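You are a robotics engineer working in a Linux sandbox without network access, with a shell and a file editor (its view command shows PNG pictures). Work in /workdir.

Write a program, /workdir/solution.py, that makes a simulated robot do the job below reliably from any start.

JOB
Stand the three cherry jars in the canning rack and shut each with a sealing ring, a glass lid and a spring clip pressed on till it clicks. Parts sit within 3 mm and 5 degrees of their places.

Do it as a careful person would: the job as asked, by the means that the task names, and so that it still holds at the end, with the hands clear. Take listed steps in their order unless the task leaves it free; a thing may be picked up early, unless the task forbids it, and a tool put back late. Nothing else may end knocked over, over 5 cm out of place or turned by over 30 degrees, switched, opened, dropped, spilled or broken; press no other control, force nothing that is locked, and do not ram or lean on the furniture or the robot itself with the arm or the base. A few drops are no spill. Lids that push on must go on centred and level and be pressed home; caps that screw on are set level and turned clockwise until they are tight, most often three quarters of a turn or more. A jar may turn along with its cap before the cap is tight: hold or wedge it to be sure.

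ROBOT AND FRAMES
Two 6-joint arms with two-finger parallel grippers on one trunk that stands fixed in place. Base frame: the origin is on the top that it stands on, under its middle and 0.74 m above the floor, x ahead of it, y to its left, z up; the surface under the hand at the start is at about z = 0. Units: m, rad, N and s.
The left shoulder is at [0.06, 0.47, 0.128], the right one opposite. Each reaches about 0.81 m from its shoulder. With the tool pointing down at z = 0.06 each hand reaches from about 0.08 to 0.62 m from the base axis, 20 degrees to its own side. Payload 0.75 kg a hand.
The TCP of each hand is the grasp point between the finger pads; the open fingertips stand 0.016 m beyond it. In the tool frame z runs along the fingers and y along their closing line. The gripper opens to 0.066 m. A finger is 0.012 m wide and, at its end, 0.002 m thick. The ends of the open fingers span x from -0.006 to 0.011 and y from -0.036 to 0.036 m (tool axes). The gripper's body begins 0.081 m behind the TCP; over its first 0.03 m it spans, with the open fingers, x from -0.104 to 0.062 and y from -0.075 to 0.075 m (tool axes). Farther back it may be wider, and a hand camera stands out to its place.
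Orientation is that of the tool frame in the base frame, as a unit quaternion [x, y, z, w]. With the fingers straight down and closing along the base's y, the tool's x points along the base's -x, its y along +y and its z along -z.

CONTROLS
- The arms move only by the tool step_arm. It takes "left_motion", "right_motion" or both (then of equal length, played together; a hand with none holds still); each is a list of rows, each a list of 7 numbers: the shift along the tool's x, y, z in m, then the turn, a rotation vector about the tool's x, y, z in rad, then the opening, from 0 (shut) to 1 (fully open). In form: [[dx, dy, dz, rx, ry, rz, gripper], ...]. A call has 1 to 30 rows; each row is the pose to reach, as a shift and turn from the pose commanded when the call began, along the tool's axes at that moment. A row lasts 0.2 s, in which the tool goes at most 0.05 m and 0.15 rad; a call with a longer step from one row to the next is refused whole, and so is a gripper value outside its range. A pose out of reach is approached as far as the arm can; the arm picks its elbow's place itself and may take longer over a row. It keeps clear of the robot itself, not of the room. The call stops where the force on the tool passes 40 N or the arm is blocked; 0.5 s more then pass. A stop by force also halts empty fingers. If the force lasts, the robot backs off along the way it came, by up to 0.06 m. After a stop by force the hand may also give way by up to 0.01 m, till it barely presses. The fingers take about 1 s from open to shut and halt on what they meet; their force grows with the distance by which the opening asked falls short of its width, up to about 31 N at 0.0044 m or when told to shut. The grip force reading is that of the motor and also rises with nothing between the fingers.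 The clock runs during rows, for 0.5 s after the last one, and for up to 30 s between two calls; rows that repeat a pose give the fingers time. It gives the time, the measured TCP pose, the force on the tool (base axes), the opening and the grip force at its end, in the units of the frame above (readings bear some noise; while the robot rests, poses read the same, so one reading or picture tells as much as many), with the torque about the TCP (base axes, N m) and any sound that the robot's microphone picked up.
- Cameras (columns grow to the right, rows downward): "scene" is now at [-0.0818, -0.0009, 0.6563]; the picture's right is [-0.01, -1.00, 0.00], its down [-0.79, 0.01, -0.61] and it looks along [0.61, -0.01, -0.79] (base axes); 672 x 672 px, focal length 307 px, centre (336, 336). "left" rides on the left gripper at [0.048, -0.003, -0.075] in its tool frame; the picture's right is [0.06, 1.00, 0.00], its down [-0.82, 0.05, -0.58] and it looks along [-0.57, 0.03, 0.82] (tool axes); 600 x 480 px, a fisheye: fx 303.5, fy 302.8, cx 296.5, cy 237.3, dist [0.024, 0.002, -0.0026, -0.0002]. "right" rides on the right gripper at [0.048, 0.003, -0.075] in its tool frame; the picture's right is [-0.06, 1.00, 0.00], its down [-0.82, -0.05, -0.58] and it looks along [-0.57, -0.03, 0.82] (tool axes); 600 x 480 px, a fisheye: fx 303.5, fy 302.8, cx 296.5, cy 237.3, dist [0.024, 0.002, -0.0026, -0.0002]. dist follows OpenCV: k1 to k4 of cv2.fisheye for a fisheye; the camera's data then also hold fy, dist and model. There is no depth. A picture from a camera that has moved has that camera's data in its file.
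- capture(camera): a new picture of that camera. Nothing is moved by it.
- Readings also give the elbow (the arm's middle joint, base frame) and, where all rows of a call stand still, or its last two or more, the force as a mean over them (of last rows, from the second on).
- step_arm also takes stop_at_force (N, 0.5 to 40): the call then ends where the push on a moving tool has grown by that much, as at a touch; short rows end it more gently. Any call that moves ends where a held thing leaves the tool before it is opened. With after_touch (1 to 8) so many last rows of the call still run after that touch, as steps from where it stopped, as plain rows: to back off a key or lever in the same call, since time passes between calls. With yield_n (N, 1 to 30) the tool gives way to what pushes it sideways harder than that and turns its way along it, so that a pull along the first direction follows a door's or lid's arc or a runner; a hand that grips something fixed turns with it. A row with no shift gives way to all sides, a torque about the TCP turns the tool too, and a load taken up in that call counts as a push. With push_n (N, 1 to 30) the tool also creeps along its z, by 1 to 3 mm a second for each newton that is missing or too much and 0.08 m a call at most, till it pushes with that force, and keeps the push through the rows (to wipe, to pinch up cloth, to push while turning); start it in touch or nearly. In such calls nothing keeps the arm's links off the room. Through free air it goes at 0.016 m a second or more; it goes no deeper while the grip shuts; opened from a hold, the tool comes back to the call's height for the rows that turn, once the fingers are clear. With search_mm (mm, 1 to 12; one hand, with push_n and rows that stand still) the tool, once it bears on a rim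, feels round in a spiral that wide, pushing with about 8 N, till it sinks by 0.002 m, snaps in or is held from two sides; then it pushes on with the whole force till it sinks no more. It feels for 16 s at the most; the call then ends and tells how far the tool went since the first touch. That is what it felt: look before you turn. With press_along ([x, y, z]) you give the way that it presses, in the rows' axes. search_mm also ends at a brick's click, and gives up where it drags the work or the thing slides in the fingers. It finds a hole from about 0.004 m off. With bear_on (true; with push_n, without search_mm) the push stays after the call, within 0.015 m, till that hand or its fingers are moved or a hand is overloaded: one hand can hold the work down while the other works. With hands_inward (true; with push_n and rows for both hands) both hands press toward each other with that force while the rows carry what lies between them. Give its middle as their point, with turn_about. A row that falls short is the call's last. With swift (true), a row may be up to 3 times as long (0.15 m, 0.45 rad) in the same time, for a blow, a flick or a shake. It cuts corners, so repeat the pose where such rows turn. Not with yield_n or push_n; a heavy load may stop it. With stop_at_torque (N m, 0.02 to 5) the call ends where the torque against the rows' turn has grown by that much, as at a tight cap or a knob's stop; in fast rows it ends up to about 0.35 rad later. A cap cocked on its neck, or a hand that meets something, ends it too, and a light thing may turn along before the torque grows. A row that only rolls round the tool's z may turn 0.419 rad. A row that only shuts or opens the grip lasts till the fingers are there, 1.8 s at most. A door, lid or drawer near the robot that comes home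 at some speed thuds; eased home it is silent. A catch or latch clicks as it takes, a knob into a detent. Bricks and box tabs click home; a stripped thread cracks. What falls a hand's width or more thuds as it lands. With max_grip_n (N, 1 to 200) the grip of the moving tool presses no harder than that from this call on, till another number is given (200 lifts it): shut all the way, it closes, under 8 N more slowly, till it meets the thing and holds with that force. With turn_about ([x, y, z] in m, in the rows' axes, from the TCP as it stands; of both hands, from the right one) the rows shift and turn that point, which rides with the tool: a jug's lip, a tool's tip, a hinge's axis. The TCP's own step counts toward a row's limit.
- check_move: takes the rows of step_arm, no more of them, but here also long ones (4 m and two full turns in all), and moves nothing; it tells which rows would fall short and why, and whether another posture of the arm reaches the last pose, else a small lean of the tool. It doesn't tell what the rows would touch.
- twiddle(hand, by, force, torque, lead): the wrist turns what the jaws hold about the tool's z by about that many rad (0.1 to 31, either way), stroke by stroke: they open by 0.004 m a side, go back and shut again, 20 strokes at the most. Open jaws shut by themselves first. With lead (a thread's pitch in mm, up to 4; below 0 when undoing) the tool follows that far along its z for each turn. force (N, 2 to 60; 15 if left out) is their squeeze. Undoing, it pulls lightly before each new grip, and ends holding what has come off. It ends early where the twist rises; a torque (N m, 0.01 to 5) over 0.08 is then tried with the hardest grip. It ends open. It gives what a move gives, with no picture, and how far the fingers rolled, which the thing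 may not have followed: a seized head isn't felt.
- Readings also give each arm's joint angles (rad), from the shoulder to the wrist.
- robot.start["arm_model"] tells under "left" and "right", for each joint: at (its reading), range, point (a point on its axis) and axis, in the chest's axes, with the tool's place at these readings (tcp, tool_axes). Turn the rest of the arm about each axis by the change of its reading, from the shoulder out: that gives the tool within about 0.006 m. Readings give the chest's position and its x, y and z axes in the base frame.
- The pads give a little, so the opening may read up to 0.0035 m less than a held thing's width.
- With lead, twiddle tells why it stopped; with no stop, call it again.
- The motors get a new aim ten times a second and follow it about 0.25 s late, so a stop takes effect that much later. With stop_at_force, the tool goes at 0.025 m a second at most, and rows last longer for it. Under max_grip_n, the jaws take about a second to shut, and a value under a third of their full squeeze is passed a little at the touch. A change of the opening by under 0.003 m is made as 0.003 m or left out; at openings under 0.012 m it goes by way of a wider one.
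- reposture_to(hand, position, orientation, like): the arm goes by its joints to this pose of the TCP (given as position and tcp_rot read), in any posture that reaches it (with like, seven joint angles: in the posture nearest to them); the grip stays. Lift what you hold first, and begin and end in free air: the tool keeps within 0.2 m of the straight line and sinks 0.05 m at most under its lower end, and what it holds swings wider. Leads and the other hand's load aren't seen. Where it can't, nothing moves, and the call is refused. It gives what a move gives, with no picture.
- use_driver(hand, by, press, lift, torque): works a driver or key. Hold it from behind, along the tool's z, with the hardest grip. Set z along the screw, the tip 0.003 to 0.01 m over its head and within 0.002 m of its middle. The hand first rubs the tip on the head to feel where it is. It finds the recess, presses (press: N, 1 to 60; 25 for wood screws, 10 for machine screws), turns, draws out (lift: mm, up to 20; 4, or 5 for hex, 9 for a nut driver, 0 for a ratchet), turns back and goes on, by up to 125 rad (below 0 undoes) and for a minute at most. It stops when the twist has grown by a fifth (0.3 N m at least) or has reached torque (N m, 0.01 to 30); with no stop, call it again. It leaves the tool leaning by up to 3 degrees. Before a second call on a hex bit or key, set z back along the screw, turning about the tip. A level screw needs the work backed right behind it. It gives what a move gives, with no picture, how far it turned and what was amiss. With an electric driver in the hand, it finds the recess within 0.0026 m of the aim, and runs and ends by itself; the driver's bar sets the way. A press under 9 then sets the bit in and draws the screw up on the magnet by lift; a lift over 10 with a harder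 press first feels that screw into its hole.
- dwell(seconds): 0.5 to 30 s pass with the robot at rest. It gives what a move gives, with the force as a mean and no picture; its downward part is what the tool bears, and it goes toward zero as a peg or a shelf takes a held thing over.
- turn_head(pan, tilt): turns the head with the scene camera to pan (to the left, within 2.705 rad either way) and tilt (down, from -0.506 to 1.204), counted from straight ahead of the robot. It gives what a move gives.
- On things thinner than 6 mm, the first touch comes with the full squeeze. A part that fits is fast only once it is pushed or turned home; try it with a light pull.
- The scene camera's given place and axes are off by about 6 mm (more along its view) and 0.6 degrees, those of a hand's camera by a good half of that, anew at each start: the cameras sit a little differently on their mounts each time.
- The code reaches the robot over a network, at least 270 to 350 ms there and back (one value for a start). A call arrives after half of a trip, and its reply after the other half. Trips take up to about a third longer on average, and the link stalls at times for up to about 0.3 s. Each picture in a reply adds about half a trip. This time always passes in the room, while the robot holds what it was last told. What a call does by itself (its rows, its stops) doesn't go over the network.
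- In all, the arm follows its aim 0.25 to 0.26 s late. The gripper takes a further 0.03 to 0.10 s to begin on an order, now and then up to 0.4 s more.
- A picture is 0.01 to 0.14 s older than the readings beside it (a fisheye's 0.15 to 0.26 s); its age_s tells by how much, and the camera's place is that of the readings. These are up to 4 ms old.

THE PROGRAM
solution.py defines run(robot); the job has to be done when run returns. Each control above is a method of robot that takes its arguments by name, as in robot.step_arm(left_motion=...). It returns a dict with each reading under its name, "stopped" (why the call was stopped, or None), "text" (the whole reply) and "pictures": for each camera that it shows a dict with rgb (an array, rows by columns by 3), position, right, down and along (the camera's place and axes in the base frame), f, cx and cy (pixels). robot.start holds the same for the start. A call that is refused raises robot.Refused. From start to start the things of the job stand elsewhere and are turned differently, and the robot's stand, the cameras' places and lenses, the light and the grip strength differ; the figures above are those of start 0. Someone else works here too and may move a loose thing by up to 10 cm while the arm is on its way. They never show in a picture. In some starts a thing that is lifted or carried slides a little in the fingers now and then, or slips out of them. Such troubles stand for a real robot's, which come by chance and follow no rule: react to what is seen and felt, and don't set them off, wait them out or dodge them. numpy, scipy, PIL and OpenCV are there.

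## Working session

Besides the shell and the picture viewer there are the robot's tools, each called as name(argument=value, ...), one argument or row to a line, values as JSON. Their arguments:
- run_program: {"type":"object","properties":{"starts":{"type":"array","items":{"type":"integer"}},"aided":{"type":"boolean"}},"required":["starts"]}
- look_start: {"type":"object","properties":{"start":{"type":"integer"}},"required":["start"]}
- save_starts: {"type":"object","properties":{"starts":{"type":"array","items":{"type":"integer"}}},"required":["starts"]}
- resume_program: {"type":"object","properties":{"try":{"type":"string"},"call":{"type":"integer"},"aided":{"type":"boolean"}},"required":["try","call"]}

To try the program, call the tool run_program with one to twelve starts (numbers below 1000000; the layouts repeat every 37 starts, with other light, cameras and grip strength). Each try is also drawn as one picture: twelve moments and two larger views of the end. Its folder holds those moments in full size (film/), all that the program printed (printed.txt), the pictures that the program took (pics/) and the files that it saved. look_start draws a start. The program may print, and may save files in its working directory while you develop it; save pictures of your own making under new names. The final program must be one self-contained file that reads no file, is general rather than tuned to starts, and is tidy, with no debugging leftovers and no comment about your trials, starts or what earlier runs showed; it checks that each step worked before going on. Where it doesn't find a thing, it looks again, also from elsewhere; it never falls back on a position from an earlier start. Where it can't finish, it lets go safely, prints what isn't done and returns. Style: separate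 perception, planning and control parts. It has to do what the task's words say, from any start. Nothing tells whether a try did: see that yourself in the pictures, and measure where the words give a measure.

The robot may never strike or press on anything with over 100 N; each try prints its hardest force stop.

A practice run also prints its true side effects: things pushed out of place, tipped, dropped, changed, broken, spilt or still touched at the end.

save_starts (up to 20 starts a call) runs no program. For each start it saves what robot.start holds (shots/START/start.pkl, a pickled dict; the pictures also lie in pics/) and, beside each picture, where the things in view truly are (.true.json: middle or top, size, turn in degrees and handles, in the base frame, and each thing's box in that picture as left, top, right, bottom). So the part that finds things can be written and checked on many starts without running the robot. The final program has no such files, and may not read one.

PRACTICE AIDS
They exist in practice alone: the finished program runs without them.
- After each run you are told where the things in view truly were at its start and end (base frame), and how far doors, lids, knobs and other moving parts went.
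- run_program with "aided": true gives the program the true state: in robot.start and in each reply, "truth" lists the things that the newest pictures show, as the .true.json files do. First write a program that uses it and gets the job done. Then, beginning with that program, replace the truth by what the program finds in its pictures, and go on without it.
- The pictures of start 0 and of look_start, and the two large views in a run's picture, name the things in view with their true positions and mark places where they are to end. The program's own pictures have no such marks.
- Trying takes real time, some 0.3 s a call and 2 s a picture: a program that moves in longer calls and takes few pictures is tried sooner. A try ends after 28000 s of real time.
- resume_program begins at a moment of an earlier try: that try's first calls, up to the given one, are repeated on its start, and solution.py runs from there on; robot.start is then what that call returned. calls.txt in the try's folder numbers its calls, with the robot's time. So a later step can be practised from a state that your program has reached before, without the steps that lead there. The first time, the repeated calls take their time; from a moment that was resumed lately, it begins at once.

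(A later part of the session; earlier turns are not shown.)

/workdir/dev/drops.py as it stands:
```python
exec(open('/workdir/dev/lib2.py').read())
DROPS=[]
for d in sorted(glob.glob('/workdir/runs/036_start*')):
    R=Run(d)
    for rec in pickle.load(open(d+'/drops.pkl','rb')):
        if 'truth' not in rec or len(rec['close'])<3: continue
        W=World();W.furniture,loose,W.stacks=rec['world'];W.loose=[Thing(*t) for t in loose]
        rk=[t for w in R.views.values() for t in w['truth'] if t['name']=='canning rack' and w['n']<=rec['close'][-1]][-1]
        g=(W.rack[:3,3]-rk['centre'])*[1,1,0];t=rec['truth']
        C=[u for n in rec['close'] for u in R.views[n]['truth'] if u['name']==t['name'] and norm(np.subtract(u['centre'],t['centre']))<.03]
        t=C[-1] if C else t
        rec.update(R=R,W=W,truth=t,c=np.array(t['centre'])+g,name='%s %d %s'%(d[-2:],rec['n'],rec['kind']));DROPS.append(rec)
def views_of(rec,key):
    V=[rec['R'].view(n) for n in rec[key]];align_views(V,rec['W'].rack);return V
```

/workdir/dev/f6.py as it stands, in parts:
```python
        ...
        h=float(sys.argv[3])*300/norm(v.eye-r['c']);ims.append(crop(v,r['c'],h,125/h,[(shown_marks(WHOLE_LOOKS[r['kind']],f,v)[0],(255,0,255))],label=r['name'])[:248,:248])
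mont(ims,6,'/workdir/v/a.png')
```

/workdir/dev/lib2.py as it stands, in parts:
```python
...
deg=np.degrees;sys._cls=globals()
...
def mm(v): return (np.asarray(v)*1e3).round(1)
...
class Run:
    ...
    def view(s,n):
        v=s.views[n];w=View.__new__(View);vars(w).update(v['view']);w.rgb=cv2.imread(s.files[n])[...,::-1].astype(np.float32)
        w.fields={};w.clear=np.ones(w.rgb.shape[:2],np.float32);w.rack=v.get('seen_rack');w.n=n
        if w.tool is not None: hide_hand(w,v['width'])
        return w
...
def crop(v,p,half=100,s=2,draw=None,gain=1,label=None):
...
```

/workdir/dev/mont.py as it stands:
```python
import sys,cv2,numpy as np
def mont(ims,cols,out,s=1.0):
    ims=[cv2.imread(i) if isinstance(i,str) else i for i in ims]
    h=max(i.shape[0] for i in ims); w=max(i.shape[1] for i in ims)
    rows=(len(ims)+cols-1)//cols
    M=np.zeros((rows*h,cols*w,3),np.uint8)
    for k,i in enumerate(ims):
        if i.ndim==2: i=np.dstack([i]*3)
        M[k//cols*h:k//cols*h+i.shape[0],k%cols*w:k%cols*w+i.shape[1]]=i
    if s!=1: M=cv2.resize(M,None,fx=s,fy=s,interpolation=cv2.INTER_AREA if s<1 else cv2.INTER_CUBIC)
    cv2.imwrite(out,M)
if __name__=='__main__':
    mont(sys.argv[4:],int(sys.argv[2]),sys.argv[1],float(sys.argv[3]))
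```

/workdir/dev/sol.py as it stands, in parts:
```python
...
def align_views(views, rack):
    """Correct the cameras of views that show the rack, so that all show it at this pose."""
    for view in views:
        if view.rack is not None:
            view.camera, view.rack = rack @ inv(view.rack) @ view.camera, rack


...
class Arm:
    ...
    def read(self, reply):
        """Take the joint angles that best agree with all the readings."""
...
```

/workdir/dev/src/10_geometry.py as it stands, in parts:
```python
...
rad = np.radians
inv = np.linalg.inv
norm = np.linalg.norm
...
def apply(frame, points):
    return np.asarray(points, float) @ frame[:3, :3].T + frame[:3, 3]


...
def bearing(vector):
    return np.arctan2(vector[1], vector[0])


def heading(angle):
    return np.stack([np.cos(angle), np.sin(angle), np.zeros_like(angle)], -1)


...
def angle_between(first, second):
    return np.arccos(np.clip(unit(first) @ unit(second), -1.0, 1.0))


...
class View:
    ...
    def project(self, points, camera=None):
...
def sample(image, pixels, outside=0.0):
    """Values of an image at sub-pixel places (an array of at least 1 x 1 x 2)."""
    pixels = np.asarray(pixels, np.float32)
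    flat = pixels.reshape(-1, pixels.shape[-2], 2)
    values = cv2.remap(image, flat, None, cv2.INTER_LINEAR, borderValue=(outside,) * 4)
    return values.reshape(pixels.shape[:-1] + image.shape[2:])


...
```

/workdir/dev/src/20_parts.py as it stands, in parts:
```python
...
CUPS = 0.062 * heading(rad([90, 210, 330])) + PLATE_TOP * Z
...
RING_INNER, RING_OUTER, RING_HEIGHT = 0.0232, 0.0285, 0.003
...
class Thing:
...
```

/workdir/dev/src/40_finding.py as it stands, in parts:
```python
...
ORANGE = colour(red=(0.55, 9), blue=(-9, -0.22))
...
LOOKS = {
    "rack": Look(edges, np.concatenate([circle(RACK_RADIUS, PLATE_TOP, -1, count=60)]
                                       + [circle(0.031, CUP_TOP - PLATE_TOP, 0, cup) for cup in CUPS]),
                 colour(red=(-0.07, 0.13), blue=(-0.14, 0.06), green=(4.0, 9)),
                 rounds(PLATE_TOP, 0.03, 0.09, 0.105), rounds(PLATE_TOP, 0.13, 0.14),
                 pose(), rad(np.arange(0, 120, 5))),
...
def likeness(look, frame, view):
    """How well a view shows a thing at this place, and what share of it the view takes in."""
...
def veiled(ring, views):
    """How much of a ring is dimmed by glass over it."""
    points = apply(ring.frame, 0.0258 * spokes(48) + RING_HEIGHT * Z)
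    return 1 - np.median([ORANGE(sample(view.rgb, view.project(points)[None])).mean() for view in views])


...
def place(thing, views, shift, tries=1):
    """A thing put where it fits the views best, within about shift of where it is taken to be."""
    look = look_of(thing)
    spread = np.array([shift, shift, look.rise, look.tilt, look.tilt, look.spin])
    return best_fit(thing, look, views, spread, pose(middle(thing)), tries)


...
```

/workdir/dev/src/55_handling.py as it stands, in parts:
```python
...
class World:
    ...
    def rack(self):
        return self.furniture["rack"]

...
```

```bash
cd /workdir; cat dev/src/90_job*; cat dev/f7.py; cat dev/x31.py
```

```text
class Job:
    """Puts the parts in their places one by one, and checks each."""

    MOST_TRIES = 15
    LIFT = 0.025
    # The heights above its seat at which a part is centred on the way down; at the last it is let go.
    STOPS = {"jar": (0.026, 0.0), "ring": (0.009, 0.0045), "lid": (0.014, 0.0005), "clip": (0.032, 0.012, 0.0025)}
    PRESSES = (14, 20, 25, 29, 32, 35)

    def __init__(self, robot):
        self.cell = Workcell(robot)
        self.world = self.cell.world
        self.scout = Scout(self.cell)
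        self.current = None

    @property
    def clicked(self):
        return "snap" in self.cell.link.heard

    def do(self):
        self.cell.link.take_over()
        self.scout.explore()
        tries = Counter()
        while True:
            kind, cup = next((step for step in self.open_steps() if tries[step] < self.MOST_TRIES), (None, None))
            if kind is None:
                return
            tries[kind, cup] += 1
            try:
                self.let_go()
                self.advance(kind, cup)
            except Trouble as trouble:
                print(f"{kind} for cup {cup + 1}: {trouble}")

    def open_steps(self):
        """The parts (kind, cup) that can be worked on next: jars, rings, lids, then clips, the far ones first."""
        for height, kind in enumerate(SEATS):
            shoulder = self.cell.arms["left" if kind in ("jar", "clip") else "right"].nominal.shoulder
            for cup in np.argsort(-norm(apply(self.world.rack, CUPS) - shoulder, axis=1)):
                if len(self.world.stacks[cup]) == height:
                    yield kind, cup

    def advance(self, kind, cup):
        """Bring a part one move nearer to being fast in its place."""
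        if self.world.missing is not None or all(thing.kind != kind for thing in self.world.loose):
            self.recover(kind if self.world.missing is None else self.world.missing.kind)
            return
        if self.current not in self.world.loose or self.current.kind != kind:
            self.current = self.choose(kind)
        move, views = self.prepare(self.current, cup)
        arm = self.cell.free_arm(move.side)
        self.pick(arm, self.current, move, views)
        if move.final:
            self.seat(arm, cup, move)
        else:
            self.set_down(arm, move.goal)

    def recover(self, kind):
        """Find a missing part; one that has fallen squarely on to a seat may stay there."""
        self.current = thing = self.scout.search(kind)
        for cup in self.world.seats_near(thing, 0.004):
            self.accept(self.cell.free_arm(self.cell.nearest_side(thing.position)), thing, cup)

    def choose(self, kind):
        """The loose thing of a kind to go on with: one that is on the rack, else the easiest to pick up."""
        def price(thing):
            picks = Handling(self.cell.models, self.cell.obstacles(thing), kind).picks(thing)
            return min(least(picks), 9.0) - thing.score - 5 * self.world.on_rack(thing.position)

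        return min((thing for thing in self.world.loose if thing.kind == kind), key=price)

    def plan(self, thing, cup):
        """The next move with a thing; where nothing else will do, the fingers may graze what is round it."""
        seatings = plan_seatings(self.cell.models, self.world, self.cell.fixtures, thing.kind, cup, thing)
        moves = (Handling(self.cell.models, self.cell.obstacles(thing), thing.kind, graze).plan(thing, seatings)
                 for graze in (0.0, 0.002, 0.004))
        return next((move for move in moves if move.side is not None), Move())

    def prepare(self, thing, cup):
        """Measure a thing and plan its next move."""
        views = self.scout.inspect(thing, self.plan(thing, cup).side or self.cell.nearest_side(thing.position))
        if views is None:
            self.world.loose.remove(thing)
            self.world.missing = thing
            raise Trouble("it is not where it was seen")
        move = self.plan(thing, cup)
        if move.side is None:
            self.current = None
            raise Trouble("there is no way to get it to its seat")
        return move, views

    def pick(self, arm, thing, move, views):
        grasp, spin = move.grasp, inv(thing.frame) @ move.source
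        planned, entry = move.source @ grasp.tool, move.source[:3, :3] @ grasp.entry
        thing.failed += (planned[:3, :3],)
        arm.grip(grasp.opening)
        self.cell.go(arm, arm.model.joints(shifted(planned, entry + APPROACH * Z)))
        self.scout.confirm(arm, thing, views)
        thing.frame = thing.frame @ spin
        goal, up = thing.frame @ grasp.tool, unit(entry)
        arm.settle(shifted(goal, entry), TIP)
        if arm.lower(goal, TIP, up=up) > 0.003:
            arm.shift(entry)
            raise Trouble("the fingers don't get down round it")
        hold = inv(arm.tool) @ thing.frame
        arm.grip(0.0, grasp.force)
        if abs(arm.width - grasp.width) > min(0.003, 0.6 * grasp.width):
            arm.grip(grasp.opening)
            arm.shift(entry)
            raise Trouble("the fingers did not close on it as they should")
        self.world.loose.remove(thing)
        arm.take(Load(thing, grasp, centred(hold, grasp), arm.width))
        arm.shift(self.LIFT * unit(up + Z))
        self.check_hold(arm)
        thing.failed = ()

    def check_hold(self, arm, views=()):
        """Make sure that the thing is still held, and see how it sits in the fingers now."""
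        load = arm.load
        if not arm.holding:
            raise Trouble("it has slipped out of the fingers")
        if views:
            seen = place_held(Thing(load.thing.kind, arm.tool @ load.hold), views, arm.tool)
            if seen.score > self.scout.LIKELY[seen.kind]:
                load.hold = inv(arm.tool) @ seen.frame

    def carry(self, arm, goal, height):
        """Bring the held thing above a goal, keeping to the pose that it is to have there."""
        self.cell.go(arm, arm.model.joints(shifted(goal, height * Z) @ inv(arm.load.hold)))

    def set_down(self, arm, goal):
        """Lay the held thing on the table."""
        kind = arm.load.thing.kind
        self.carry(arm, goal, HEADROOM[kind])
        self.check_hold(arm, [self.cell.look(arm, goal[:3, 3])])
        tool, point = goal @ inv(arm.load.hold), arm.load.hold[:3, 3]
        arm.settle(shifted(tool, 0.012 * Z), point, 0.003)
        arm.lower(tool, point, 0.002)
        self.release(arm)

    def release(self, arm):
        """Open the fingers and lift them clear; the thing counts as loose there, or as missing if it had gone."""
        load = arm.load
        load.thing.frame = arm.tool @ load.hold
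        if arm.holding:
            self.world.loose.append(load.thing)
        else:
            self.world.missing = load.thing
        arm.take(None)
        arm.grip(load.grasp.opening)
        closing = arm.tool[:3, 1]
        arm.shift(HEADROOM[load.thing.kind] * unit(Z - closing[2] * closing))
        if self.world.missing is load.thing:
            raise Trouble("it has fallen")

    def seat(self, arm, cup, move):
        """Put the held part on its seat."""
        thing, kind = arm.load.thing, arm.load.thing.kind
        spin = flat_pose(0, 0, 0, bearing((inv(self.world.seat(kind, cup)) @ move.goal)[:, 0]))
        for _ in range(3):
            self.carry(arm, self.world.seat(kind, cup) @ spin, HEADROOM[kind])
            self.cell.link.heard.clear()
            if self.aim(arm, cup) and self.insert(arm, self.world.seat(kind, cup) @ spin):
                self.release(arm)
                self.accept(arm, thing, cup)
                return
        raise Trouble("it does not go down on to its seat")

    def aim(self, arm, cup):
        """Above a seat, see where rack and held part are; tells whether the seat is still below."""
        kind, helper = arm.load.thing.kind, self.cell.other(arm)
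        seat = self.world.seat(kind, cup)[:3, 3]
        views = []
        if kind != "ring":
            held = apply(arm.tool @ arm.load.hold, HULLS[kind].mean(0))
            views.append(self.cell.look_at(helper, held - 0.01 * Z, 0.19, slant=0.85, along=arm.tool[:3, 1]))
            arm.hide(views[0], [np.sign((views[0].eye - held) @ arm.tool[:3, 1])])
        views.append(self.cell.look(arm, seat))
        if kind == "ring":
            jar = place_under_ring(self.world.part("jar", cup), views[0])
            if jar.score > self.scout.CERTAIN["jar"]:
                self.world.stacks[cup]["jar"] = inv(self.world.rack) @ jar.frame
                views[0].rack = self.world.rack
        if all(view.rack is None for view in views):
            self.scout.find_rack(helper)
        align_views(views, self.world.rack)
        self.check_hold(arm, views)
        self.cell.park(helper)
        return norm(self.world.seat(kind, cup)[:3, 3] - seat) < 0.006

    def insert(self, arm, goal):
        """Lower the held part on to a goal; if it does not get there, lift it again and say so."""
        kind, hold = arm.load.thing.kind, arm.load.hold
        tool, point = goal @ inv(hold), hold[:3, 3]
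        arm.settle(shifted(tool, self.STOPS[kind][0] * Z), point)
        for height in self.STOPS[kind][1:]:
            left = arm.lower(shifted(tool, height * Z), point, 0.0025 if kind in ("jar", "lid") else 0.001)
            self.check_hold(arm)
            if left > 0.004:
                arm.shift((HEADROOM[kind] - height - left) * Z)
                return False
        if kind == "ring":
            arm.trim(tool, point, 0.0004)
        elif kind != "clip":
            arm.rest()
        return True

    def press(self, part, forces):
        """Press on a part with shut fingers, harder and harder till it clicks; returns how much too high it stays."""
        side, tool = plan_press(self.cell.models, self.cell.obstacles(), part)
        arm, before = self.cell.free_arm(side), self.world.rack
        arm.grip(0.0, 10)
        self.cell.go(arm, arm.model.joints(shifted(tool, 0.03 * Z)))
        self.cell.look(arm, part.position)
        tool = self.world.rack @ inv(before) @ tool
        try:
            arm.settle(shifted(tool, 0.009 * Z), TIP)
            arm.lower(shifted(tool, -0.003 * Z), TIP)
            for force in forces:
                if not self.clicked:
                    arm.press(force)
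        except Trouble as trouble:
            print(f"While pressing on the {part.kind}: {trouble}")
        excess = arm.miss(tool, TIP)[2]
        arm.shift(0.03 * Z)
        return excess

    def accept(self, arm, thing, cup):
        """Count a part as being in its place if it is seen to sit there and stands the test of a press."""
        if not self.scout.sits(arm, thing, cup):
            raise Trouble("it does not sit as it should")
        if thing.kind == "lid" and self.press(thing, (8,)) > 0.003:
            thing.frame = shifted(thing.frame, 0.003 * Z)
            raise Trouble("it does not lie flat")
        if thing.kind == "clip":
            self.press(thing, self.PRESSES)
            if not self.clicked:
                raise Trouble("it has not clicked")
        self.world.loose.remove(thing)
        self.world.stacks[cup][thing.kind] = inv(self.world.rack) @ thing.frame

    def let_go(self):
        """Set down what is still held, and lift the hands clear."""
        for arm in self.cell.arms.values():
            if arm.load is not None and arm.holding:
                self.set_aside(arm)
            if arm.load is not None:
                self.release(arm)
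            if self.cell.planner(arm).clearance(arm.q)[0] < 0.01:
                with suppress(Trouble):
                    arm.shift(0.04 * Z)

    def set_aside(self, arm):
        """Lay the held thing on a free spot or, failing that, back where it was."""
        load = arm.load
        handling = Handling(self.cell.models, self.cell.obstacles(), load.thing.kind)
        for rest in RESTS[load.thing.kind][::-1 if load.thing.kind == "clip" else 1]:
            stages = handling.stages(rest)
            away = norm(stages[:, :2, 3] - arm.tool[:2, 3], axis=1)
            for _, goal in handling.landings([(arm.side, load.grasp)], *handling.releases(stages, away, rest.tilts)).values():
                with suppress(Trouble):
                    self.set_down(arm, goal)
                if arm.load is None or not arm.holding:
                    return
        self.set_down(arm, load.thing.frame)

    def undone(self):
        return [f"{kind} for cup {cup + 1}" for cup, stack in enumerate(self.world.stacks) for kind in SEATS if kind not in stack]


def run(robot):
    job = Job(robot)
    for step in (job.do, job.let_go, job.cell.overview):
        try:
            step()
        except Trouble as trouble:
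            print(f"Gave up: {trouble}")
    undone = job.undone()
    print("Not done: " + "; ".join(undone) if undone else "All three jars are in the rack and shut.")
exec(open('/workdir/dev/lib2.py').read())
import time,multiprocessing as mp
cv2.setNumThreads(1)
def job_at(R,n):
    f=max((f for f in glob.glob(R.dir+'/ck_*') if int(f.split('_')[-1][:-4])<=n),key=lambda f:int(f.split('_')[-1][:-4]));J=pickle.load(open(f,'rb'))[1]
    J.cell.fixtures=robot_fixtures([a.nominal.shoulder for a in J.cell.arms.values()]);return J
def one(a):
    run,n,cnt,kind,true=a;R=Run(run);J=job_at(R,n);S=J.scout;t=time.time()
    ns=[m for m,v in R.views.items() if m>n and 'survey' in ' '.join(v['tag'])][:cnt];V=[R.view(m) for m in ns];plans=[Plan.around(R.views[m]['target'],.17,.0015) for m in ns]
    if cnt==3:
        align_views(V,J.world.rack);F=S.candidates(kind,V,plans,2,J.world.loose)+S.fallen(kind,V,Plan.around(J.world.missing.position,.14,.005))
    else:
        F=S.candidates(kind,V,plans,2,J.world.loose)
        for v,p in zip(V,plans): F+=S.fallen(kind,best_views(V,np.r_[p.xy.mean((0,1)),0.],3) or [v],p)
    print(run,n,cnt,'%.0fs'%(time.time()-t),*['%s%.2f(%d,%d,%d)'%('*'*int(norm(middle(f)[:2]*1e3-true)<25),f.score,*middle(f)*1e3) for f in distinct(F)[:6]],flush=True)
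if __name__=='__main__':
    with mp.Pool(2) as P: P.map(one,eval(sys.argv[1]),1)
CAP=1500
PD=dict(jar=.22,ring=.15,lid=.28,clip=.13);NDROP=Counter()
def maybe(arm,corners,pace=.04):
    if arm.load is not None:
        k=arm.load.thing.kind
        if NDROP[k]<1+(k=='clip') and sum(NDROP.values())<4 and rng().uniform()<PD[k]: DROP['armed']=True;NDROP[k]+=1;print('inject',k)
wrap_method(Arm,'travel',before=maybe)
```

```bash
cd /workdir/dev; export OMP_NUM_THREADS=1; cat lib2.py; time python3 f7.py "[('037_start86',513,3,'clip',(205,353)),('037_start83',623,3,'clip',(178,141)),('037_start86',580,14,'clip',(205,353)),('037_start83',863,14,'clip',(178,141)),('037_start86',877,14,'clip',(205,353)),('037_start83',946,14,'clip',(178,141))]"
```

```text
import sys,pickle,glob,json
sys.path.insert(0,'/workdir/dev')
exec(''.join(open(f).read() for f in sorted(glob.glob('/workdir/dev/src/*.py'))))
from mont import mont
np.set_printoptions(precision=1,suppress=True,linewidth=200)
deg=np.degrees;sys._cls=globals()
KIND={'open cherry jar':'jar','sealing ring':'ring','glass lid':'lid','spring clip':'clip'}
CENTRE={'clip':-.0065*Z,'lid':.0095*Z,'jar':.0425*Z,'ring':.0045*X+.0015*Z}
def mm(v): return (np.asarray(v)*1e3).round(1)
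def folder(run): return sorted(glob.glob(f'/workdir/runs/{run}*'))[0] if not run.startswith('/') else run
class Run:
    def __init__(s,run):
        s.dir=folder(run);d=pickle.load(open(s.dir+'/log.pkl','rb'));s.log={e[0]:e for e in d['log']};s.views={v['n']:v for v in d['views']};s.files=dict(zip(s.views,sorted([f for f in glob.glob(s.dir+'/pics/*.png') if '/000_' not in f],key=lambda f:int(f.split('/')[-1].split('_')[0]))[-len(s.views):]))
    def job(s,k=-1): return pickle.load(open(sorted(glob.glob(s.dir+'/ck_*'),key=lambda f:int(f.split('_')[-1][:-4]))[k],'rb'))[1]
    def view(s,n):
        v=s.views[n];w=View.__new__(View);vars(w).update(v['view']);w.rgb=cv2.imread(s.files[n])[...,::-1].astype(np.float32)
        w.fields={};w.clear=np.ones(w.rgb.shape[:2],np.float32);w.rack=v.get('seen_rack');w.n=n
        if w.tool is not None: hide_hand(w,v['width'])
        return w
def hide_hand(view,width):
    fingers = np.r_[finger_points(width), [(-0.06, y, -0.06) for y in (-0.08, 0.08)]]
    for side in (-1, 1): view.hide(apply(view.tool, fingers[fingers[:, 1] * side >= 0]))
    view.clear[view.clear.shape[0] * 5 // 6:] = 0.0
def bgr(v): return np.ascontiguousarray(np.clip(v.rgb,0,255).astype(np.uint8)[...,::-1])
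def crop(v,p,half=100,s=2,draw=None,gain=1,label=None):
    c=v.project(np.array(p)); M=np.array([[s,0,-s*(c[0]-half)],[0,s,-s*(c[1]-half)]])
    im=cv2.warpAffine(np.clip(bgr(v)*float(gain),0,255).astype(np.uint8),M,(int(2*half*s),int(2*half*s)),flags=cv2.INTER_CUBIC)
    for pts,col in (draw or []):
        px=v.project(pts).reshape(-1,2)@M[:,:2].T+M[:,2]
        for x in px:
            if np.all(np.abs(x)<5000): cv2.circle(im,tuple(np.rint(x*8).astype(int).tolist()),6,col,-1,cv2.LINE_AA,3)
    if label: cv2.putText(im,label,(2,12),0,.45,(0,255,255))
    return im
def marks(th,w,col=(255,0,255)): return (shown_marks(look_of(th),th.frame,w)[0],col)
def calls(R,a,b,side):
    arm=R.job().cell.arms[side];arm.heard=[];last=None
    for n in range(a,b+1):
        if n not in R.log: continue
        _,k,kw,rep=R.log[n];arm.read(rep);rows=kw.get(side+'_motion')
        print(n,k[:4],rows and len(rows),'tip',mm(apply(arm.tool,TIP)),'dq',mm(arm.q-last) if last is not None else arm.q.round(2).tolist(),'F',rep[side+'_wrist_force'],'w',mm(arm.width),rows and mm(rows[-1][:3]));last=arm.q
def truth_thing(R,n,kind,near,yaw=0.):
    v=R.views[n];C=[t for t in v['truth'] if KIND.get(t['name'])==kind];t=min(C,key=lambda t:norm(near-np.array(t['centre'])))
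    rk=[t for w in R.views.values() for t in w['truth'] if t['name']=='canning rack' and w['n']<=n][-1]
    g=((v.get('seen_rack') if v.get('seen_rack') is not None else v['rack'])[:3,3]-rk['centre'])*[1,1,0]
    Rm=turn(2,yaw);return Thing(kind,pose(np.array(t['centre'])+g-Rm@CENTRE[kind],Rm)),t
037_start83 623 3 19s 0.49(242,187,9) *0.35(176,142,14)
037_start86 513 3 20s *0.30(209,362,13) 0.18(211,321,14)
037_start83 863 14 155s 0.35(592,-131,84) *0.33(171,150,20) 0.33(637,-127,158) 0.32(607,-172,133) 0.32(86,-17,26) 0.31(379,-170,31)
037_start86 580 14 156s *0.42(209,362,17) 0.23(356,-5,75) 0.22(471,-30,73) 0.22(571,130,163) 0.21(499,149,33) 0.21(311,9,22)
037_start86 877 14 139s 0.26(522,14,125) 0.23(600,204,165) 0.21(532,65,117) 0.20(529,41,153) 0.20(548,-3,171) 0.19(510,166,79)
037_start83 946 14 154s *0.37(178,142,18) 0.25(624,-239,5) 0.25(395,63,0) 0.22(554,56,55) 0.22(408,87,47) 0.21(572,-1,66)
real	5m31.220s
user	9m46.815s
sys	0m24.971s
```

```bash
cd /workdir/dev; cat h2.py; cat f5.py; cat tr.sh
```

```text
# ---- dev harness 2
import pickle, time, traceback, sys, functools
np.set_printoptions(precision=1,suppress=True,linewidth=200)
deg=np.degrees
KIND={'open cherry jar':'jar','sealing ring':'ring','glass lid':'lid','spring clip':'clip'}
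CENTRE={'clip':-.0065*Z,'lid':.0095*Z,'jar':.0425*Z,'ring':.0045*X+.0015*Z}
class Spy:
    def __init__(s,robot):
        s._r=robot; s.start=robot.start; s.Refused=robot.Refused; s.log=[]; s.truth=robot.start.get('truth') or []; s.n=0; s.clock=0; s.rack=None; s.last={}
    def __getattr__(s,k):
        if k.startswith('__'): raise AttributeError(k)
        def call(**kw):
            if s.n>CAP: raise SystemExit
            cut=k=='step_arm' and inject(kw)
            d=getattr(s._r,k)(**kw); s.n+=1
            if cut: d=dict(d,stopped='injected: the held thing left the tool')
            s.n+=0; s.clock=d.get('clock',s.clock)
            if k=='capture':
                s.truth=d.get('truth') or []
                for t in s.truth:
                    if t['name']=='canning rack': s.rack=t
            else:
                s.log.append((s.n,k,kw,{a:b for a,b in d.items() if a not in('truth','pictures','text')}))
                if d.get('heard') or d.get('stopped'): T('!!',k,d.get('heard'),d.get('stopped'))
            return d
        return call
TR=open('trace.txt','w');VIEWS=[];EVENTS=[];JOB=None
def T(*a): print('%4d %4.0fs'%(SPY.n,SPY.clock),*a,file=TR,flush=True)
def mm(v): return (np.asarray(v)*1e3).round(1)
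def gauge():
    if SPY.rack is None or 'rack' not in JOB.world.furniture: return 0*X
    return (JOB.world.rack[:3,3]-SPY.rack['centre'])*[1,1,0]
def versus(thing,truth=None):
    c=apply(thing.frame,CENTRE[thing.kind]);C=[t for t in (truth or SPY.truth) if KIND.get(t['name'])==thing.kind]
    s='at %s tilt %.0f'%(mm(c).round(),deg(np.arccos(min(1,np.abs(thing.frame[2,:3]).max()))))
    if not C: return s
    t=min(C,key=lambda t:norm(c-t['centre']));return s+' err %s T(tilt %d z %s)'%(mm(c-t['centre']-gauge()),t['tilt'],mm(t['foot_top_z']))
def wrap_method(cls,name,after=None,before=None):
    f=getattr(cls,name)
    @functools.wraps(f)
    def g(*a,**k):
        if before: before(*a,**k)
        r=f(*a,**k)
        if after: after(r,*a,**k)
        return r
    setattr(cls,name,g)
def stack(): return [f.name for f in traceback.extract_stack() if f.name not in('g','<lambda>','stack','keep_view','look','look_at','<listcomp>')][-3:]
def keep_view(v,side,arm=None):
    v.n=SPY.n;loads={a.side:(a.load.thing.kind,a.tool@a.load.hold,a.tool) for a in JOB.cell.arms.values() if a.load}
    VIEWS.append(dict(n=SPY.n,side=side,tag=stack(),truth=SPY.truth,view={k:x for k,x in vars(v).items() if k not in('rgb','clear','fields')},
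        q=arm and arm.q,width=arm and arm.width,loads=loads,rack=JOB.world.furniture.get('rack'),loose=[(t.kind,t.frame) for t in JOB.world.loose],stacks=[dict(s) for s in JOB.world.stacks]))
wrap_method(Arm,'look',lambda v,arm:keep_view(v,arm.side,arm))
wrap_method(Workcell,'overview',lambda v,c:keep_view(v,'scene'))
def after_look(v,cell,arm,target):
    VIEWS[-1].update(target=target,seen_rack=v.rack)
    if norm((target-cell.world.rack[:3,3])[:2])<RACK_RADIUS+.03:
        T('   rack',arm.side[0],stack()[-1],'none' if v.rack is None else '%s yaw %.1f'%(mm(v.rack[:3,3]),deg(bearing(v.rack[:,0]))))
wrap_method(Workcell,'look',after_look)
wrap_method(Calibration,'add',lambda r,c,side,*a:T('cal',side,'%.2f'%r) if r>.5 or len(c.sightings)%7==0 else 0)
def after_explore(r,s):
    allt={}
    for v in VIEWS:
        for t in v['truth']: allt[t['name'],tuple(t['centre'])]=t
    T('gauge',mm(gauge()),{k:mm(f[:2,3]).round() for k,f in s.world.furniture.items()})
    for th in s.world.loose: T('  found',th.kind,'%.2f'%th.score,versus(th,list(allt.values())))
wrap_method(Scout,'explore',after_explore)
wrap_method(Scout,'inspect',lambda r,s,th,side:T('inspect',th.kind,side[0],r and len(r),'%.2f'%th.score,versus(th)))
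wrap_method(Scout,'search',lambda r,s,kind:T('FOUND',versus(r)),before=lambda s,kind:T('SEARCH',kind,s.world.missing and mm(s.world.missing.position)));wrap_method(Scout,'survey',before=lambda s,spots:T('survey',len(spots)))
wrap_method(Scout,'find_rack',before=lambda s,arm:T('FIND RACK'))
def lean(F,g): return deg(angle_between((F@g.tool)[:3,2],-Z))
wrap_method(Job,'advance',before=lambda j,k,c:T('=====',k,'cup',c))
wrap_method(Job,'pick',lambda r,j,arm,th,m,v:T('picked w %.1f'%(arm.width*1e3),'hold',mm(arm.load.hold[:3,3]-inv(m.grasp.tool)[:3,3])),
    before=lambda j,arm,th,m,v:T('move',m.side,'g%d'%GRASPS[th.kind].index(m.grasp),'final' if m.final else 'stage %s'%mm(m.goal[:2,3]),'cost %.2f lean %.0f/%.0f'%(m.cost,lean(m.source,m.grasp),lean(m.goal,m.grasp))))
wrap_method(Arm,'trim',lambda r,a,*x:T('   trim',mm(r)))
wrap_method(Arm,'lower',lambda r,a,goal,point,*x,**k:T('   lower',mm(a.miss(goal,point))))
_pu=place_under_ring
def place_under_ring(j,v):
    r=_pu(j,v);T('   jar under %.2f'%r.score,mm(r.position-j.position));return r
wrap_method(Arm,'grip',lambda r,a,w,*x:T('   shut w %.1f'%(a.width*1e3)) if w==0 else 0)
wrap_method(Arm,'press',lambda r,a,f:T('   press',f,'tip',mm(apply(a.tool,TIP)),SPY.log[-1][3][a.side+'_wrist_force']))
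_ph=place_held
def place_held(th,views,tool):
    view=views[0];r=_ph(th,views,tool);d=inv(tool)@r.frame@inv(th.frame)@tool
    T('   held %.2f'%r.score,'shift',mm(apply(d,TIP)-TIP),'rot',deg(to_rotvec(d)).round(1),versus(r,[v for v in VIEWS if v['n']==view.n][0]['truth']));return r
def after_seat(r,j,arm,th,cup):
    off=inv(j.world.seat(th.kind,cup))@th.frame
    T('SEATED' if r else 'NOT SEATED',th.kind,'%.2f'%rating(look_of(th),th.frame,[LASTV[-1]]),'off',mm(off[:3,3]),versus(th))
LASTV=[];wrap_method(Arm,'look',lambda v,arm:LASTV.__setitem__(slice(None),[v]))
wrap_method(Scout,'sits',after_seat)
wrap_method(Job,'press',lambda r,j,p,f:T('PRESSED',p.kind,mm(r),j.clicked))
wrap_method(Job,'__init__',lambda r,j,robot:globals().__setitem__('JOB',j))
def on_trouble(self,*a): Exception.__init__(self,*a);T('TROUBLE',*a,stack()[:2])
Trouble.__init__=on_trouble
class _P(pickle.Pickler):
    def reducer_override(s,o):
        if isinstance(o,type) and globals().get(o.__name__) is o and o.__module__==__name__: return (eval,('__import__("sys")._cls["%s"]'%o.__name__,))
        if isinstance(o,Spy): return (dict,())
        return NotImplemented
sys._cls=globals()
def checkpoint(name):
    with open(f'ck_{name}.pkl','wb') as f: _P(f).dump((SPY.n,JOB))
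wrap_method(Job,'advance',before=lambda j,k,c:checkpoint('%s%d_%d'%(k,c,SPY.n)))
_run=run
def run(robot):
    global SPY
    SPY=Spy(robot); t=time.time()
    try: (globals().get('experiment') or _run)(SPY)
    except SystemExit: print('CAPPED');T('CAPPED')
    except Exception: traceback.print_exc(file=sys.stdout);traceback.print_exc(file=TR)
    finally:
        pickle.dump(dict(log=SPY.log,views=VIEWS),open('log.pkl','wb'))
        T('calls',SPY.n,'pics',len(VIEWS),'real',round(time.time()-t),'cpu',round(time.process_time()))
def resume(robot,run,n):
    import glob
    global JOB
    d='/workdir/runs/'+run;f=max((f for f in glob.glob(d+'/ck_*') if int(f.split('_')[-1][:-4])<=n),key=lambda f:int(f.split('_')[-1][:-4]))
    JOB=J=pickle.load(open(f,'rb'))[1];J.cell.link.robot=robot;robot.n=n
    log=pickle.load(open(d+'/log.pkl','rb'))['log']
    for a in J.cell.arms.values():
        s=a.side
        for m,k,kw,rep in log:
            if m>n: break
            if k=='reposture_to' and kw['hand']==s: a.aim=pose(kw['position'],Rotation.from_quat(kw['orientation']).as_matrix())
            if k=='step_arm' and s+'_motion' in kw: r=kw[s+'_motion'][-1];a.aim=a.aim@small_pose(np.array(r[:6]));a.opening=r[6]*FULL_OPENING
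        a.read(robot.start)
    J.cell.parked=set()
    return J
def truth_near(kind,p): return min((t for t in SPY.truth if KIND.get(t['name'])==kind),key=lambda t:norm(p-np.array(t['centre'])),default=None)

def carried(path,p,start,goal):
    if p.bare<len(p.points):
        tools=p.model.tool(path);low=(tools[:,2,:3]@p.points[p.bare:].T).min(1)+tools[:,2,3]
        T('   carry len %.0f'%(norm(np.diff(tools[:,:3,3],axis=0),axis=1).sum()*1e3),'z',mm(low[np.linspace(0,len(low)-1,7).astype(int)]).round().astype(int))
wrap_method(Planner,'route',carried)

CAP=1150
DROP=dict(armed=False,row=None,arm=None)
def rng():
    if 'rng' not in DROP: DROP['rng']=np.random.default_rng(int(SPY.start['pictures']['scene']['rgb'].sum())%2**31)
    return DROP['rng']
def arm_drop(arm,corners,pace=.04):
    if DROP['armed'] and arm.load is not None:
        n=len(arm.timed(np.asarray(corners),pace));DROP.update(armed=False,arm=arm,row=min(n-1,int(rng().uniform(.1,1.2)*n)));T('   will drop at row',DROP['row'],'of',n)
wrap_method(Arm,'travel',before=arm_drop)
def inject(kw):
    if DROP['row'] is None: return False
    arm=DROP['arm'];key=arm.side+'_motion';rows=kw[key];k=DROP['row']
    if k>=len(rows): DROP['row']-=len(rows);return False
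    k=min(k,26);rows=[list(r) for r in (rows+[rows[-1]]*3)[:k+3]];arm.opening=min(FULL_OPENING,arm.width+.012)
    for r in rows[k+1:]: r[6]=arm.opening/FULL_OPENING
    kw[key]=rows;DROP['row']=None;return True
exec(open('/workdir/dev/drops.py').read())
import os,time,multiprocessing as mp
cv2.setNumThreads(1)
def one(k):
    r=DROPS[k];W=r['W'];J=r['R'].job();cell=J.cell;cell.world=J.world=W;cell.unexplored=[];S=J.scout=Scout(cell);kind=r['kind'];t0=time.time()
    W.loose=[t for t in W.loose if t.kind!=kind or norm(middle(t)-r['c'])>.03]
    th=Thing(kind,pose(r['c']+[.008,-.006,0]-CENTRE[kind]),guessed=True);W.loose.append(th)
    fn='/tmp/f5_%d.pkl'%k
    if len(sys.argv)>2 or not os.path.exists(fn): f=S.measure(th,views_of(r,'close'));pickle.dump((f.frame,f.score),open(fn,'wb'))
    f=Thing(kind,*pickle.load(open(fn,'rb')));th.frame=f.frame;t1=time.time()
    out=r['name'].ljust(12)+'T%3d z%3d | %.2f e%2.0f t%3.0f'%(r['truth']['tilt'],r['c'][2]*1e3,f.score,1e3*norm(apply(f.frame,CENTRE[kind])-r['c']),deg(np.arccos(f.frame[2,2])))
    cups=W.cups_awaiting(kind)
    if cups:
        m=J.plan(th,cups[0]);out+=' seat%s'%W.seats_near(th,.004)
        out+=' NO WAY' if m.side is None else ' %s g%d %s cost %.1f goal tilt %.0f'%(m.side[0],GRASPS[kind].index(m.grasp),'final' if m.final else 'stage',m.cost,deg(np.arccos(np.clip(m.goal[2,2],-1,1))))
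    print(out,'%.0f+%.0fs'%(t1-t0,time.time()-t1),flush=True)
if __name__=='__main__':
    with mp.Pool(2) as P: P.map(one,[k for k,r in enumerate(DROPS) if r['kind'] in sys.argv[1] or r['name'][:6].replace(' ','-') in sys.argv[1]],1)
#!/bin/sh
# condensed trace
grep -v -E "^ *[0-9]+ +[0-9]+s +(rack [lr] after_look \[|trim|lower|shut|cal |jar under)" $1/trace.txt | cut -c1-150
```

```bash
cd /workdir/dev; ls ../runs | cut -c1-3 | uniq -c | tail -12; cat > g1.py <<'E'
exec(open('/workdir/dev/lib2.py').read())
import multiprocessing as mp,os
cv2.setNumThreads(1)
def one(d):
    R=Run(d);out=[]
    ns=[n for n,v in R.views.items() if 'aim' in v['tag'] and any(l[0]=='lid' for l in v['loads'].values())]
    for a,b in zip(ns,ns[1:]):
        if R.views[a]['side']==R.views[b]['side'] or b-a>4: continue
        v=R.views[b];rack=v['seen_rack'] if v.get('seen_rack') is not None else v['rack'];V=[R.view(a),R.view(b)];align_views(V,rack)
        held=list(v['loads'].values())[0][1][:3,3];cup=np.argmin(norm((apply(rack,CUPS)-held)[:,:2],axis=1))
        if 'ring' not in v['stacks'][cup]: continue
        ring=Thing('ring',rack@v['stacks'][cup]['ring']);s=place(ring,V,.001,3);off=inv(ring.frame)@s.frame
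        tr=[t for t in v['truth'] if t['name']=='sealing ring' and norm(np.array(t['centre'])-ring.position)<.02]
        print(os.path.basename(d),b,'%.2f'%s.score,['%.2f'%likeness(LOOKS['ring'],s.frame,w)[0] for w in V],mm(off[:3,3]),'%.1f'%deg(angle_between(off[:3,2],Z)),'yaw %.0f'%deg(bearing(off[:,0])),len(tr),flush=True)
if __name__=='__main__':
    with mp.Pool(2) as P: P.map(one,[d for a in sys.argv[1:] for d in sorted(glob.glob('/workdir/runs/%s_start*'%a)) if os.path.exists(d+'/log.pkl')],1)
E
export OMP_NUM_THREADS=1; time python3 g1.py 037 036 2>&1 | sort -k3 | head -90
```

```text
      2 026
      1 027
      1 028
      1 029
      1 030
      4 031
     12 032
      1 033
      4 034
     12 035
     12 036
     12 037
036_start66 417 0.20 ['0.41', '0.00'] [ 0.2  0.2 -1.1] 1.4 yaw -1 1
036_start66 405 0.20 ['0.41', '0.00'] [ 0.3 -0.  -1.1] 1.4 yaw 0 1
036_start70 429 0.20 ['0.42', '0.00'] [ 1.   0.5 -0.5] 1.0 yaw 0 1
036_start66 431 0.20 ['0.42', '0.00'] [-0.3  0.2 -1. ] 2.0 yaw -1 1
036_start70 443 0.22 ['0.45', '0.00'] [ 0.9  0.8 -0.4] 1.7 yaw -1 1
036_start70 415 0.22 ['0.46', '0.00'] [ 0.7  0.9 -0.7] 6.6 yaw -2 1
037_start79 448 0.26 ['0.54', '0.00'] [0.  0.2 0.2] 0.1 yaw 0 1
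037_start83 451 0.27 ['0.53', '0.00'] [ 0.  -0.1 -0.2] 2.0 yaw 1 1
037_start77 362 0.28 ['0.57', '0.00'] [-0.   0.   0.2] 0.7 yaw 0 1
037_start85 329 0.29 ['0.59', '0.00'] [-0.   0.2 -0. ] 0.5 yaw -0 1
037_start78 376 0.30 ['0.67', '0.00'] [ 0.7 -0.2  0.5] 0.9 yaw 0 1
036_start71 539 0.33 ['0.39', '0.28'] [ 1.4  0.6 -0.5] 1.0 yaw -1 1
036_start71 555 0.35 ['0.41', '0.30'] [ 1.4  0.2 -1.3] 0.8 yaw -1 1
036_start71 523 0.39 ['0.43', '0.38'] [ 1.  -0.5 -1.5] 0.6 yaw 0 1
036_start73 407 0.47 ['0.47', '0.49'] [-0.5  0.8  0.3] 0.7 yaw -6 1
037_start83 410 0.47 ['0.56', '0.40'] [ 0.  -0.  -0.4] 1.4 yaw -0 1
037_start80 434 0.47 ['0.60', '0.36'] [0.2 0.2 0.1] 0.7 yaw 0 1
036_start73 391 0.48 ['0.49', '0.49'] [-0.9  0.7 -0.2] 0.3 yaw -6 1
036_start73 423 0.48 ['0.50', '0.48'] [0.4 0.8 1.2] 2.5 yaw -9 1
037_start77 490 0.48 ['0.60', '0.38'] [ 0.4 -0.3  0.9] 1.6 yaw 0 1
037_start86 441 0.48 ['0.66', '0.35'] [0.3 0.1 0.5] 0.6 yaw 0 1
037_start84 493 0.49 ['0.51', '0.50'] [-0.4  0.1  0.1] 1.8 yaw -1 1
037_start84 578 0.50 ['0.53', '0.48'] [1.  2.  1.3] 3.6 yaw 2 1
037_start82 520 0.52 ['0.57', '0.49'] [0.2 0.2 0.1] 1.0 yaw 0 1
037_start78 421 0.54 ['0.50', '0.60'] [ 0.3  0.1 -0.6] 0.7 yaw 0 1
037_start84 450 0.54 ['0.60', '0.50'] [-0.1 -0.4  0.2] 1.2 yaw 0 1
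037_start85 412 0.54 ['0.61', '0.50'] [ 0.1  0.2 -0.2] 1.5 yaw -0 1
036_start74 409 0.55 ['0.45', '0.67'] [-0.2 -0.7 -0.4] 0.5 yaw 0 1
037_start81 449 0.55 ['0.60', '0.52'] [0.2 0.1 0. ] 0.6 yaw 0 1
037_start80 347 0.56 ['0.50', '0.64'] [-0.1 -0.2 -0.1] 0.4 yaw -0 1
037_start75 513 0.57 ['0.50', '0.67'] [-0.2 -0.  -0.7] 0.1 yaw -1 1
037_start82 434 0.58 ['0.48', '0.71'] [-0.1 -0.1 -0.1] 1.2 yaw -1 1
037_start79 404 0.59 ['0.58', '0.63'] [ 0.6  0.1 -0.3] 1.4 yaw -0 1
037_start75 471 0.59 ['0.59', '0.61'] [ 0.3 -0.3 -0.2] 0.6 yaw -0 1
037_start86 357 0.59 ['0.64', '0.57'] [0.1 0.4 0.3] 0.8 yaw 0 1
037_start77 444 0.60 ['0.53', '0.69'] [ 0.1 -0.1  0.3] 0.9 yaw -0 1
037_start78 304 0.61 ['0.58', '0.68'] [ 0.3 -0.  -0.6] 0.8 yaw 1 1
037_start80 389 0.61 ['0.59', '0.67'] [0.2 0.  0.5] 0.9 yaw -0 1
037_start76 370 0.61 ['0.61', '0.63'] [ 0.4  0.2 -0.1] 0.5 yaw -0 1
036_start67 398 0.61 ['0.62', '0.62'] [-0.7 -1.1 -0.6] 0.8 yaw 0 1
037_start82 476 0.62 ['0.59', '0.68'] [-0.1 -0.2 -0. ] 0.6 yaw -0 1
037_start85 458 0.63 ['0.58', '0.71'] [0.4 0.  0.4] 1.7 yaw 0 1
037_start76 413 0.63 ['0.65', '0.65'] [ 0.1  0.1 -0.1] 1.7 yaw -0 1
037_start81 360 0.64 ['0.61', '0.71'] [ 0.3  0.2 -0.4] 0.9 yaw -0 1
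037_start86 399 0.64 ['0.63', '0.67'] [-0.1 -0.6 -0.2] 0.6 yaw 0 1
036_start69 525 0.65 ['0.62', '0.70'] [-0.2 -0.1  0.1] 1.6 yaw 1 1
037_start75 427 0.65 ['0.66', '0.67'] [ 0.   0.2 -0.5] 0.6 yaw -0 1
037_start81 402 0.66 ['0.65', '0.70'] [ 0.1 -0.1  0.1] 1.0 yaw 0 1
037_start79 348 0.66 ['0.66', '0.68'] [0.1 0.1 0.2] 0.5 yaw 0 1
037_start83 491 0.68 ['0.65', '0.74'] [0.2 0.1 0.3] 1.3 yaw -0 1
real	0m5.359s
user	0m8.134s
sys	0m0.774s
```

```bash
cd /workdir/dev; cat > g2.py <<'E'
exec(open('/workdir/dev/lib2.py').read())
import multiprocessing as mp,os
cv2.setNumThreads(1)
def tab(ring,views):
    points=apply(ring.frame,0.0335*heading(rad(np.arange(-30,31,3)))+RING_HEIGHT*Z)
    return [ORANGE(sample(view.rgb,view.project(points)[None])).sum() for view in views]
def one(d):
    R=Run(d);out=[]
    ns=[n for n,v in R.views.items() if 'sits' in v['tag']]
    for a,b in zip(ns,ns[1:]):
        if b-a>4: continue
        v=R.views[b];rack=v['seen_rack'] if v.get('seen_rack') is not None else v['rack'];V=[R.view(a),R.view(b)];align_views(V,rack)
        cup=np.argmin(norm((apply(rack,CUPS)-v['target'])[:,:2],axis=1))
        if list(v['stacks'][cup])!=['jar','ring']: continue
        ring=Thing('ring',rack@v['stacks'][cup]['ring'])
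        tr=[t for t in v['truth'] if t['name']=='sealing ring' and norm(np.array(t['centre'])-ring.position)<.02]
        t=tab(ring,V)
        print(os.path.basename(d),b,'%.1f'%max(t),np.array(t),'veil %.2f'%veiled(ring,V),len(tr),flush=True)
if __name__=='__main__':
    with mp.Pool(2) as P: P.map(one,[d for a in sys.argv[1:] for d in sorted(glob.glob('/workdir/runs/%s_start*'%a)) if os.path.exists(d+'/log.pkl')],1)
E
export OMP_NUM_THREADS=1; time python3 g2.py 037 035 034 032 2>&1 | sort -k3 -n > /tmp/g2.txt; wc -l /tmp/g2.txt; head -20 /tmp/g2.txt; tail -3 /tmp/g2.txt
```

```text
134 /tmp/g2.txt
035_start52 481 0.0 [0. 0.] veil 0.97 1
035_start52 527 0.0 [0. 0.] veil 1.00 1
034_start46 368 1.3 [1.3 0. ] veil 0.92 1
032_start43 404 2.9 [2.9 0. ] veil 0.92 1
037_start76 339 4.0 [0. 4.] veil 1.00 0
032_start39 372 5.0 [5.  0.6] veil 1.00 1
032_start43 432 5.0 [5.  0.6] veil 0.86 1
032_start43 464 5.0 [5. 0.] veil 0.86 1
032_start43 467 5.0 [0. 5.] veil 0.83 1
032_start49 362 5.0 [5. 0.] veil 1.00 1
032_start49 453 5.0 [0. 5.] veil 0.99 1
034_start46 400 5.0 [5. 5.] veil 1.00 1
034_start46 431 5.0 [5.  4.2] veil 0.92 1
035_start53 423 5.0 [5. 5.] veil 1.00 1
035_start61 407 5.0 [5. 0.] veil 1.00 1
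037_start75 438 5.0 [5. 0.] veil 0.99 1
037_start77 503 5.0 [5. 0.] veil 1.00 1
037_start83 421 5.0 [5. 5.] veil 0.99 1
037_start86 454 5.0 [5. 0.] veil 1.00 1
035_start57 437 5.1 [5.1 2.7] veil 1.00 1
037_start82 488 7.0 [5.8 7. ] veil 0.98 1
037_start82 531 7.0 [0.3 7. ] veil 0.96 1
037_start76 427 9.8 [9.8 4. ] veil 1.00 1
real	0m12.736s
user	0m19.216s
sys	0m2.204s
```

```bash
cd /workdir/dev; cat > g3.py <<'E'
exec(open('/workdir/dev/lib2.py').read())
ims=[]
for run,b in [('035_start52',481),('035_start52',527),('034_start46',368),('032_start43',404),('037_start76',339),('037_start76',427)]:
    R=Run(run);ns=[n for n,v in R.views.items() if 'sits' in v['tag']];a=ns[ns.index(b)-1]
    v=R.views[b];rack=v['seen_rack'] if v.get('seen_rack') is not None else v['rack'];V=[R.view(a),R.view(b)];align_views(V,rack)
    cup=np.argmin(norm((apply(rack,CUPS)-v['target'])[:,:2],axis=1));ring=Thing('ring',rack@v['stacks'][cup]['ring'])
    pts=apply(ring.frame,0.0335*heading(rad(np.arange(-30,31,6)))+RING_HEIGHT*Z)
    ims+=[crop(w,ring.position,130,1.2,[(pts,(255,0,255))],label=run+' %d'%w.n) for w in V]
mont(ims,4,'/workdir/v/a.png')
E
python3 g3.py
```

```text
(no output)
```

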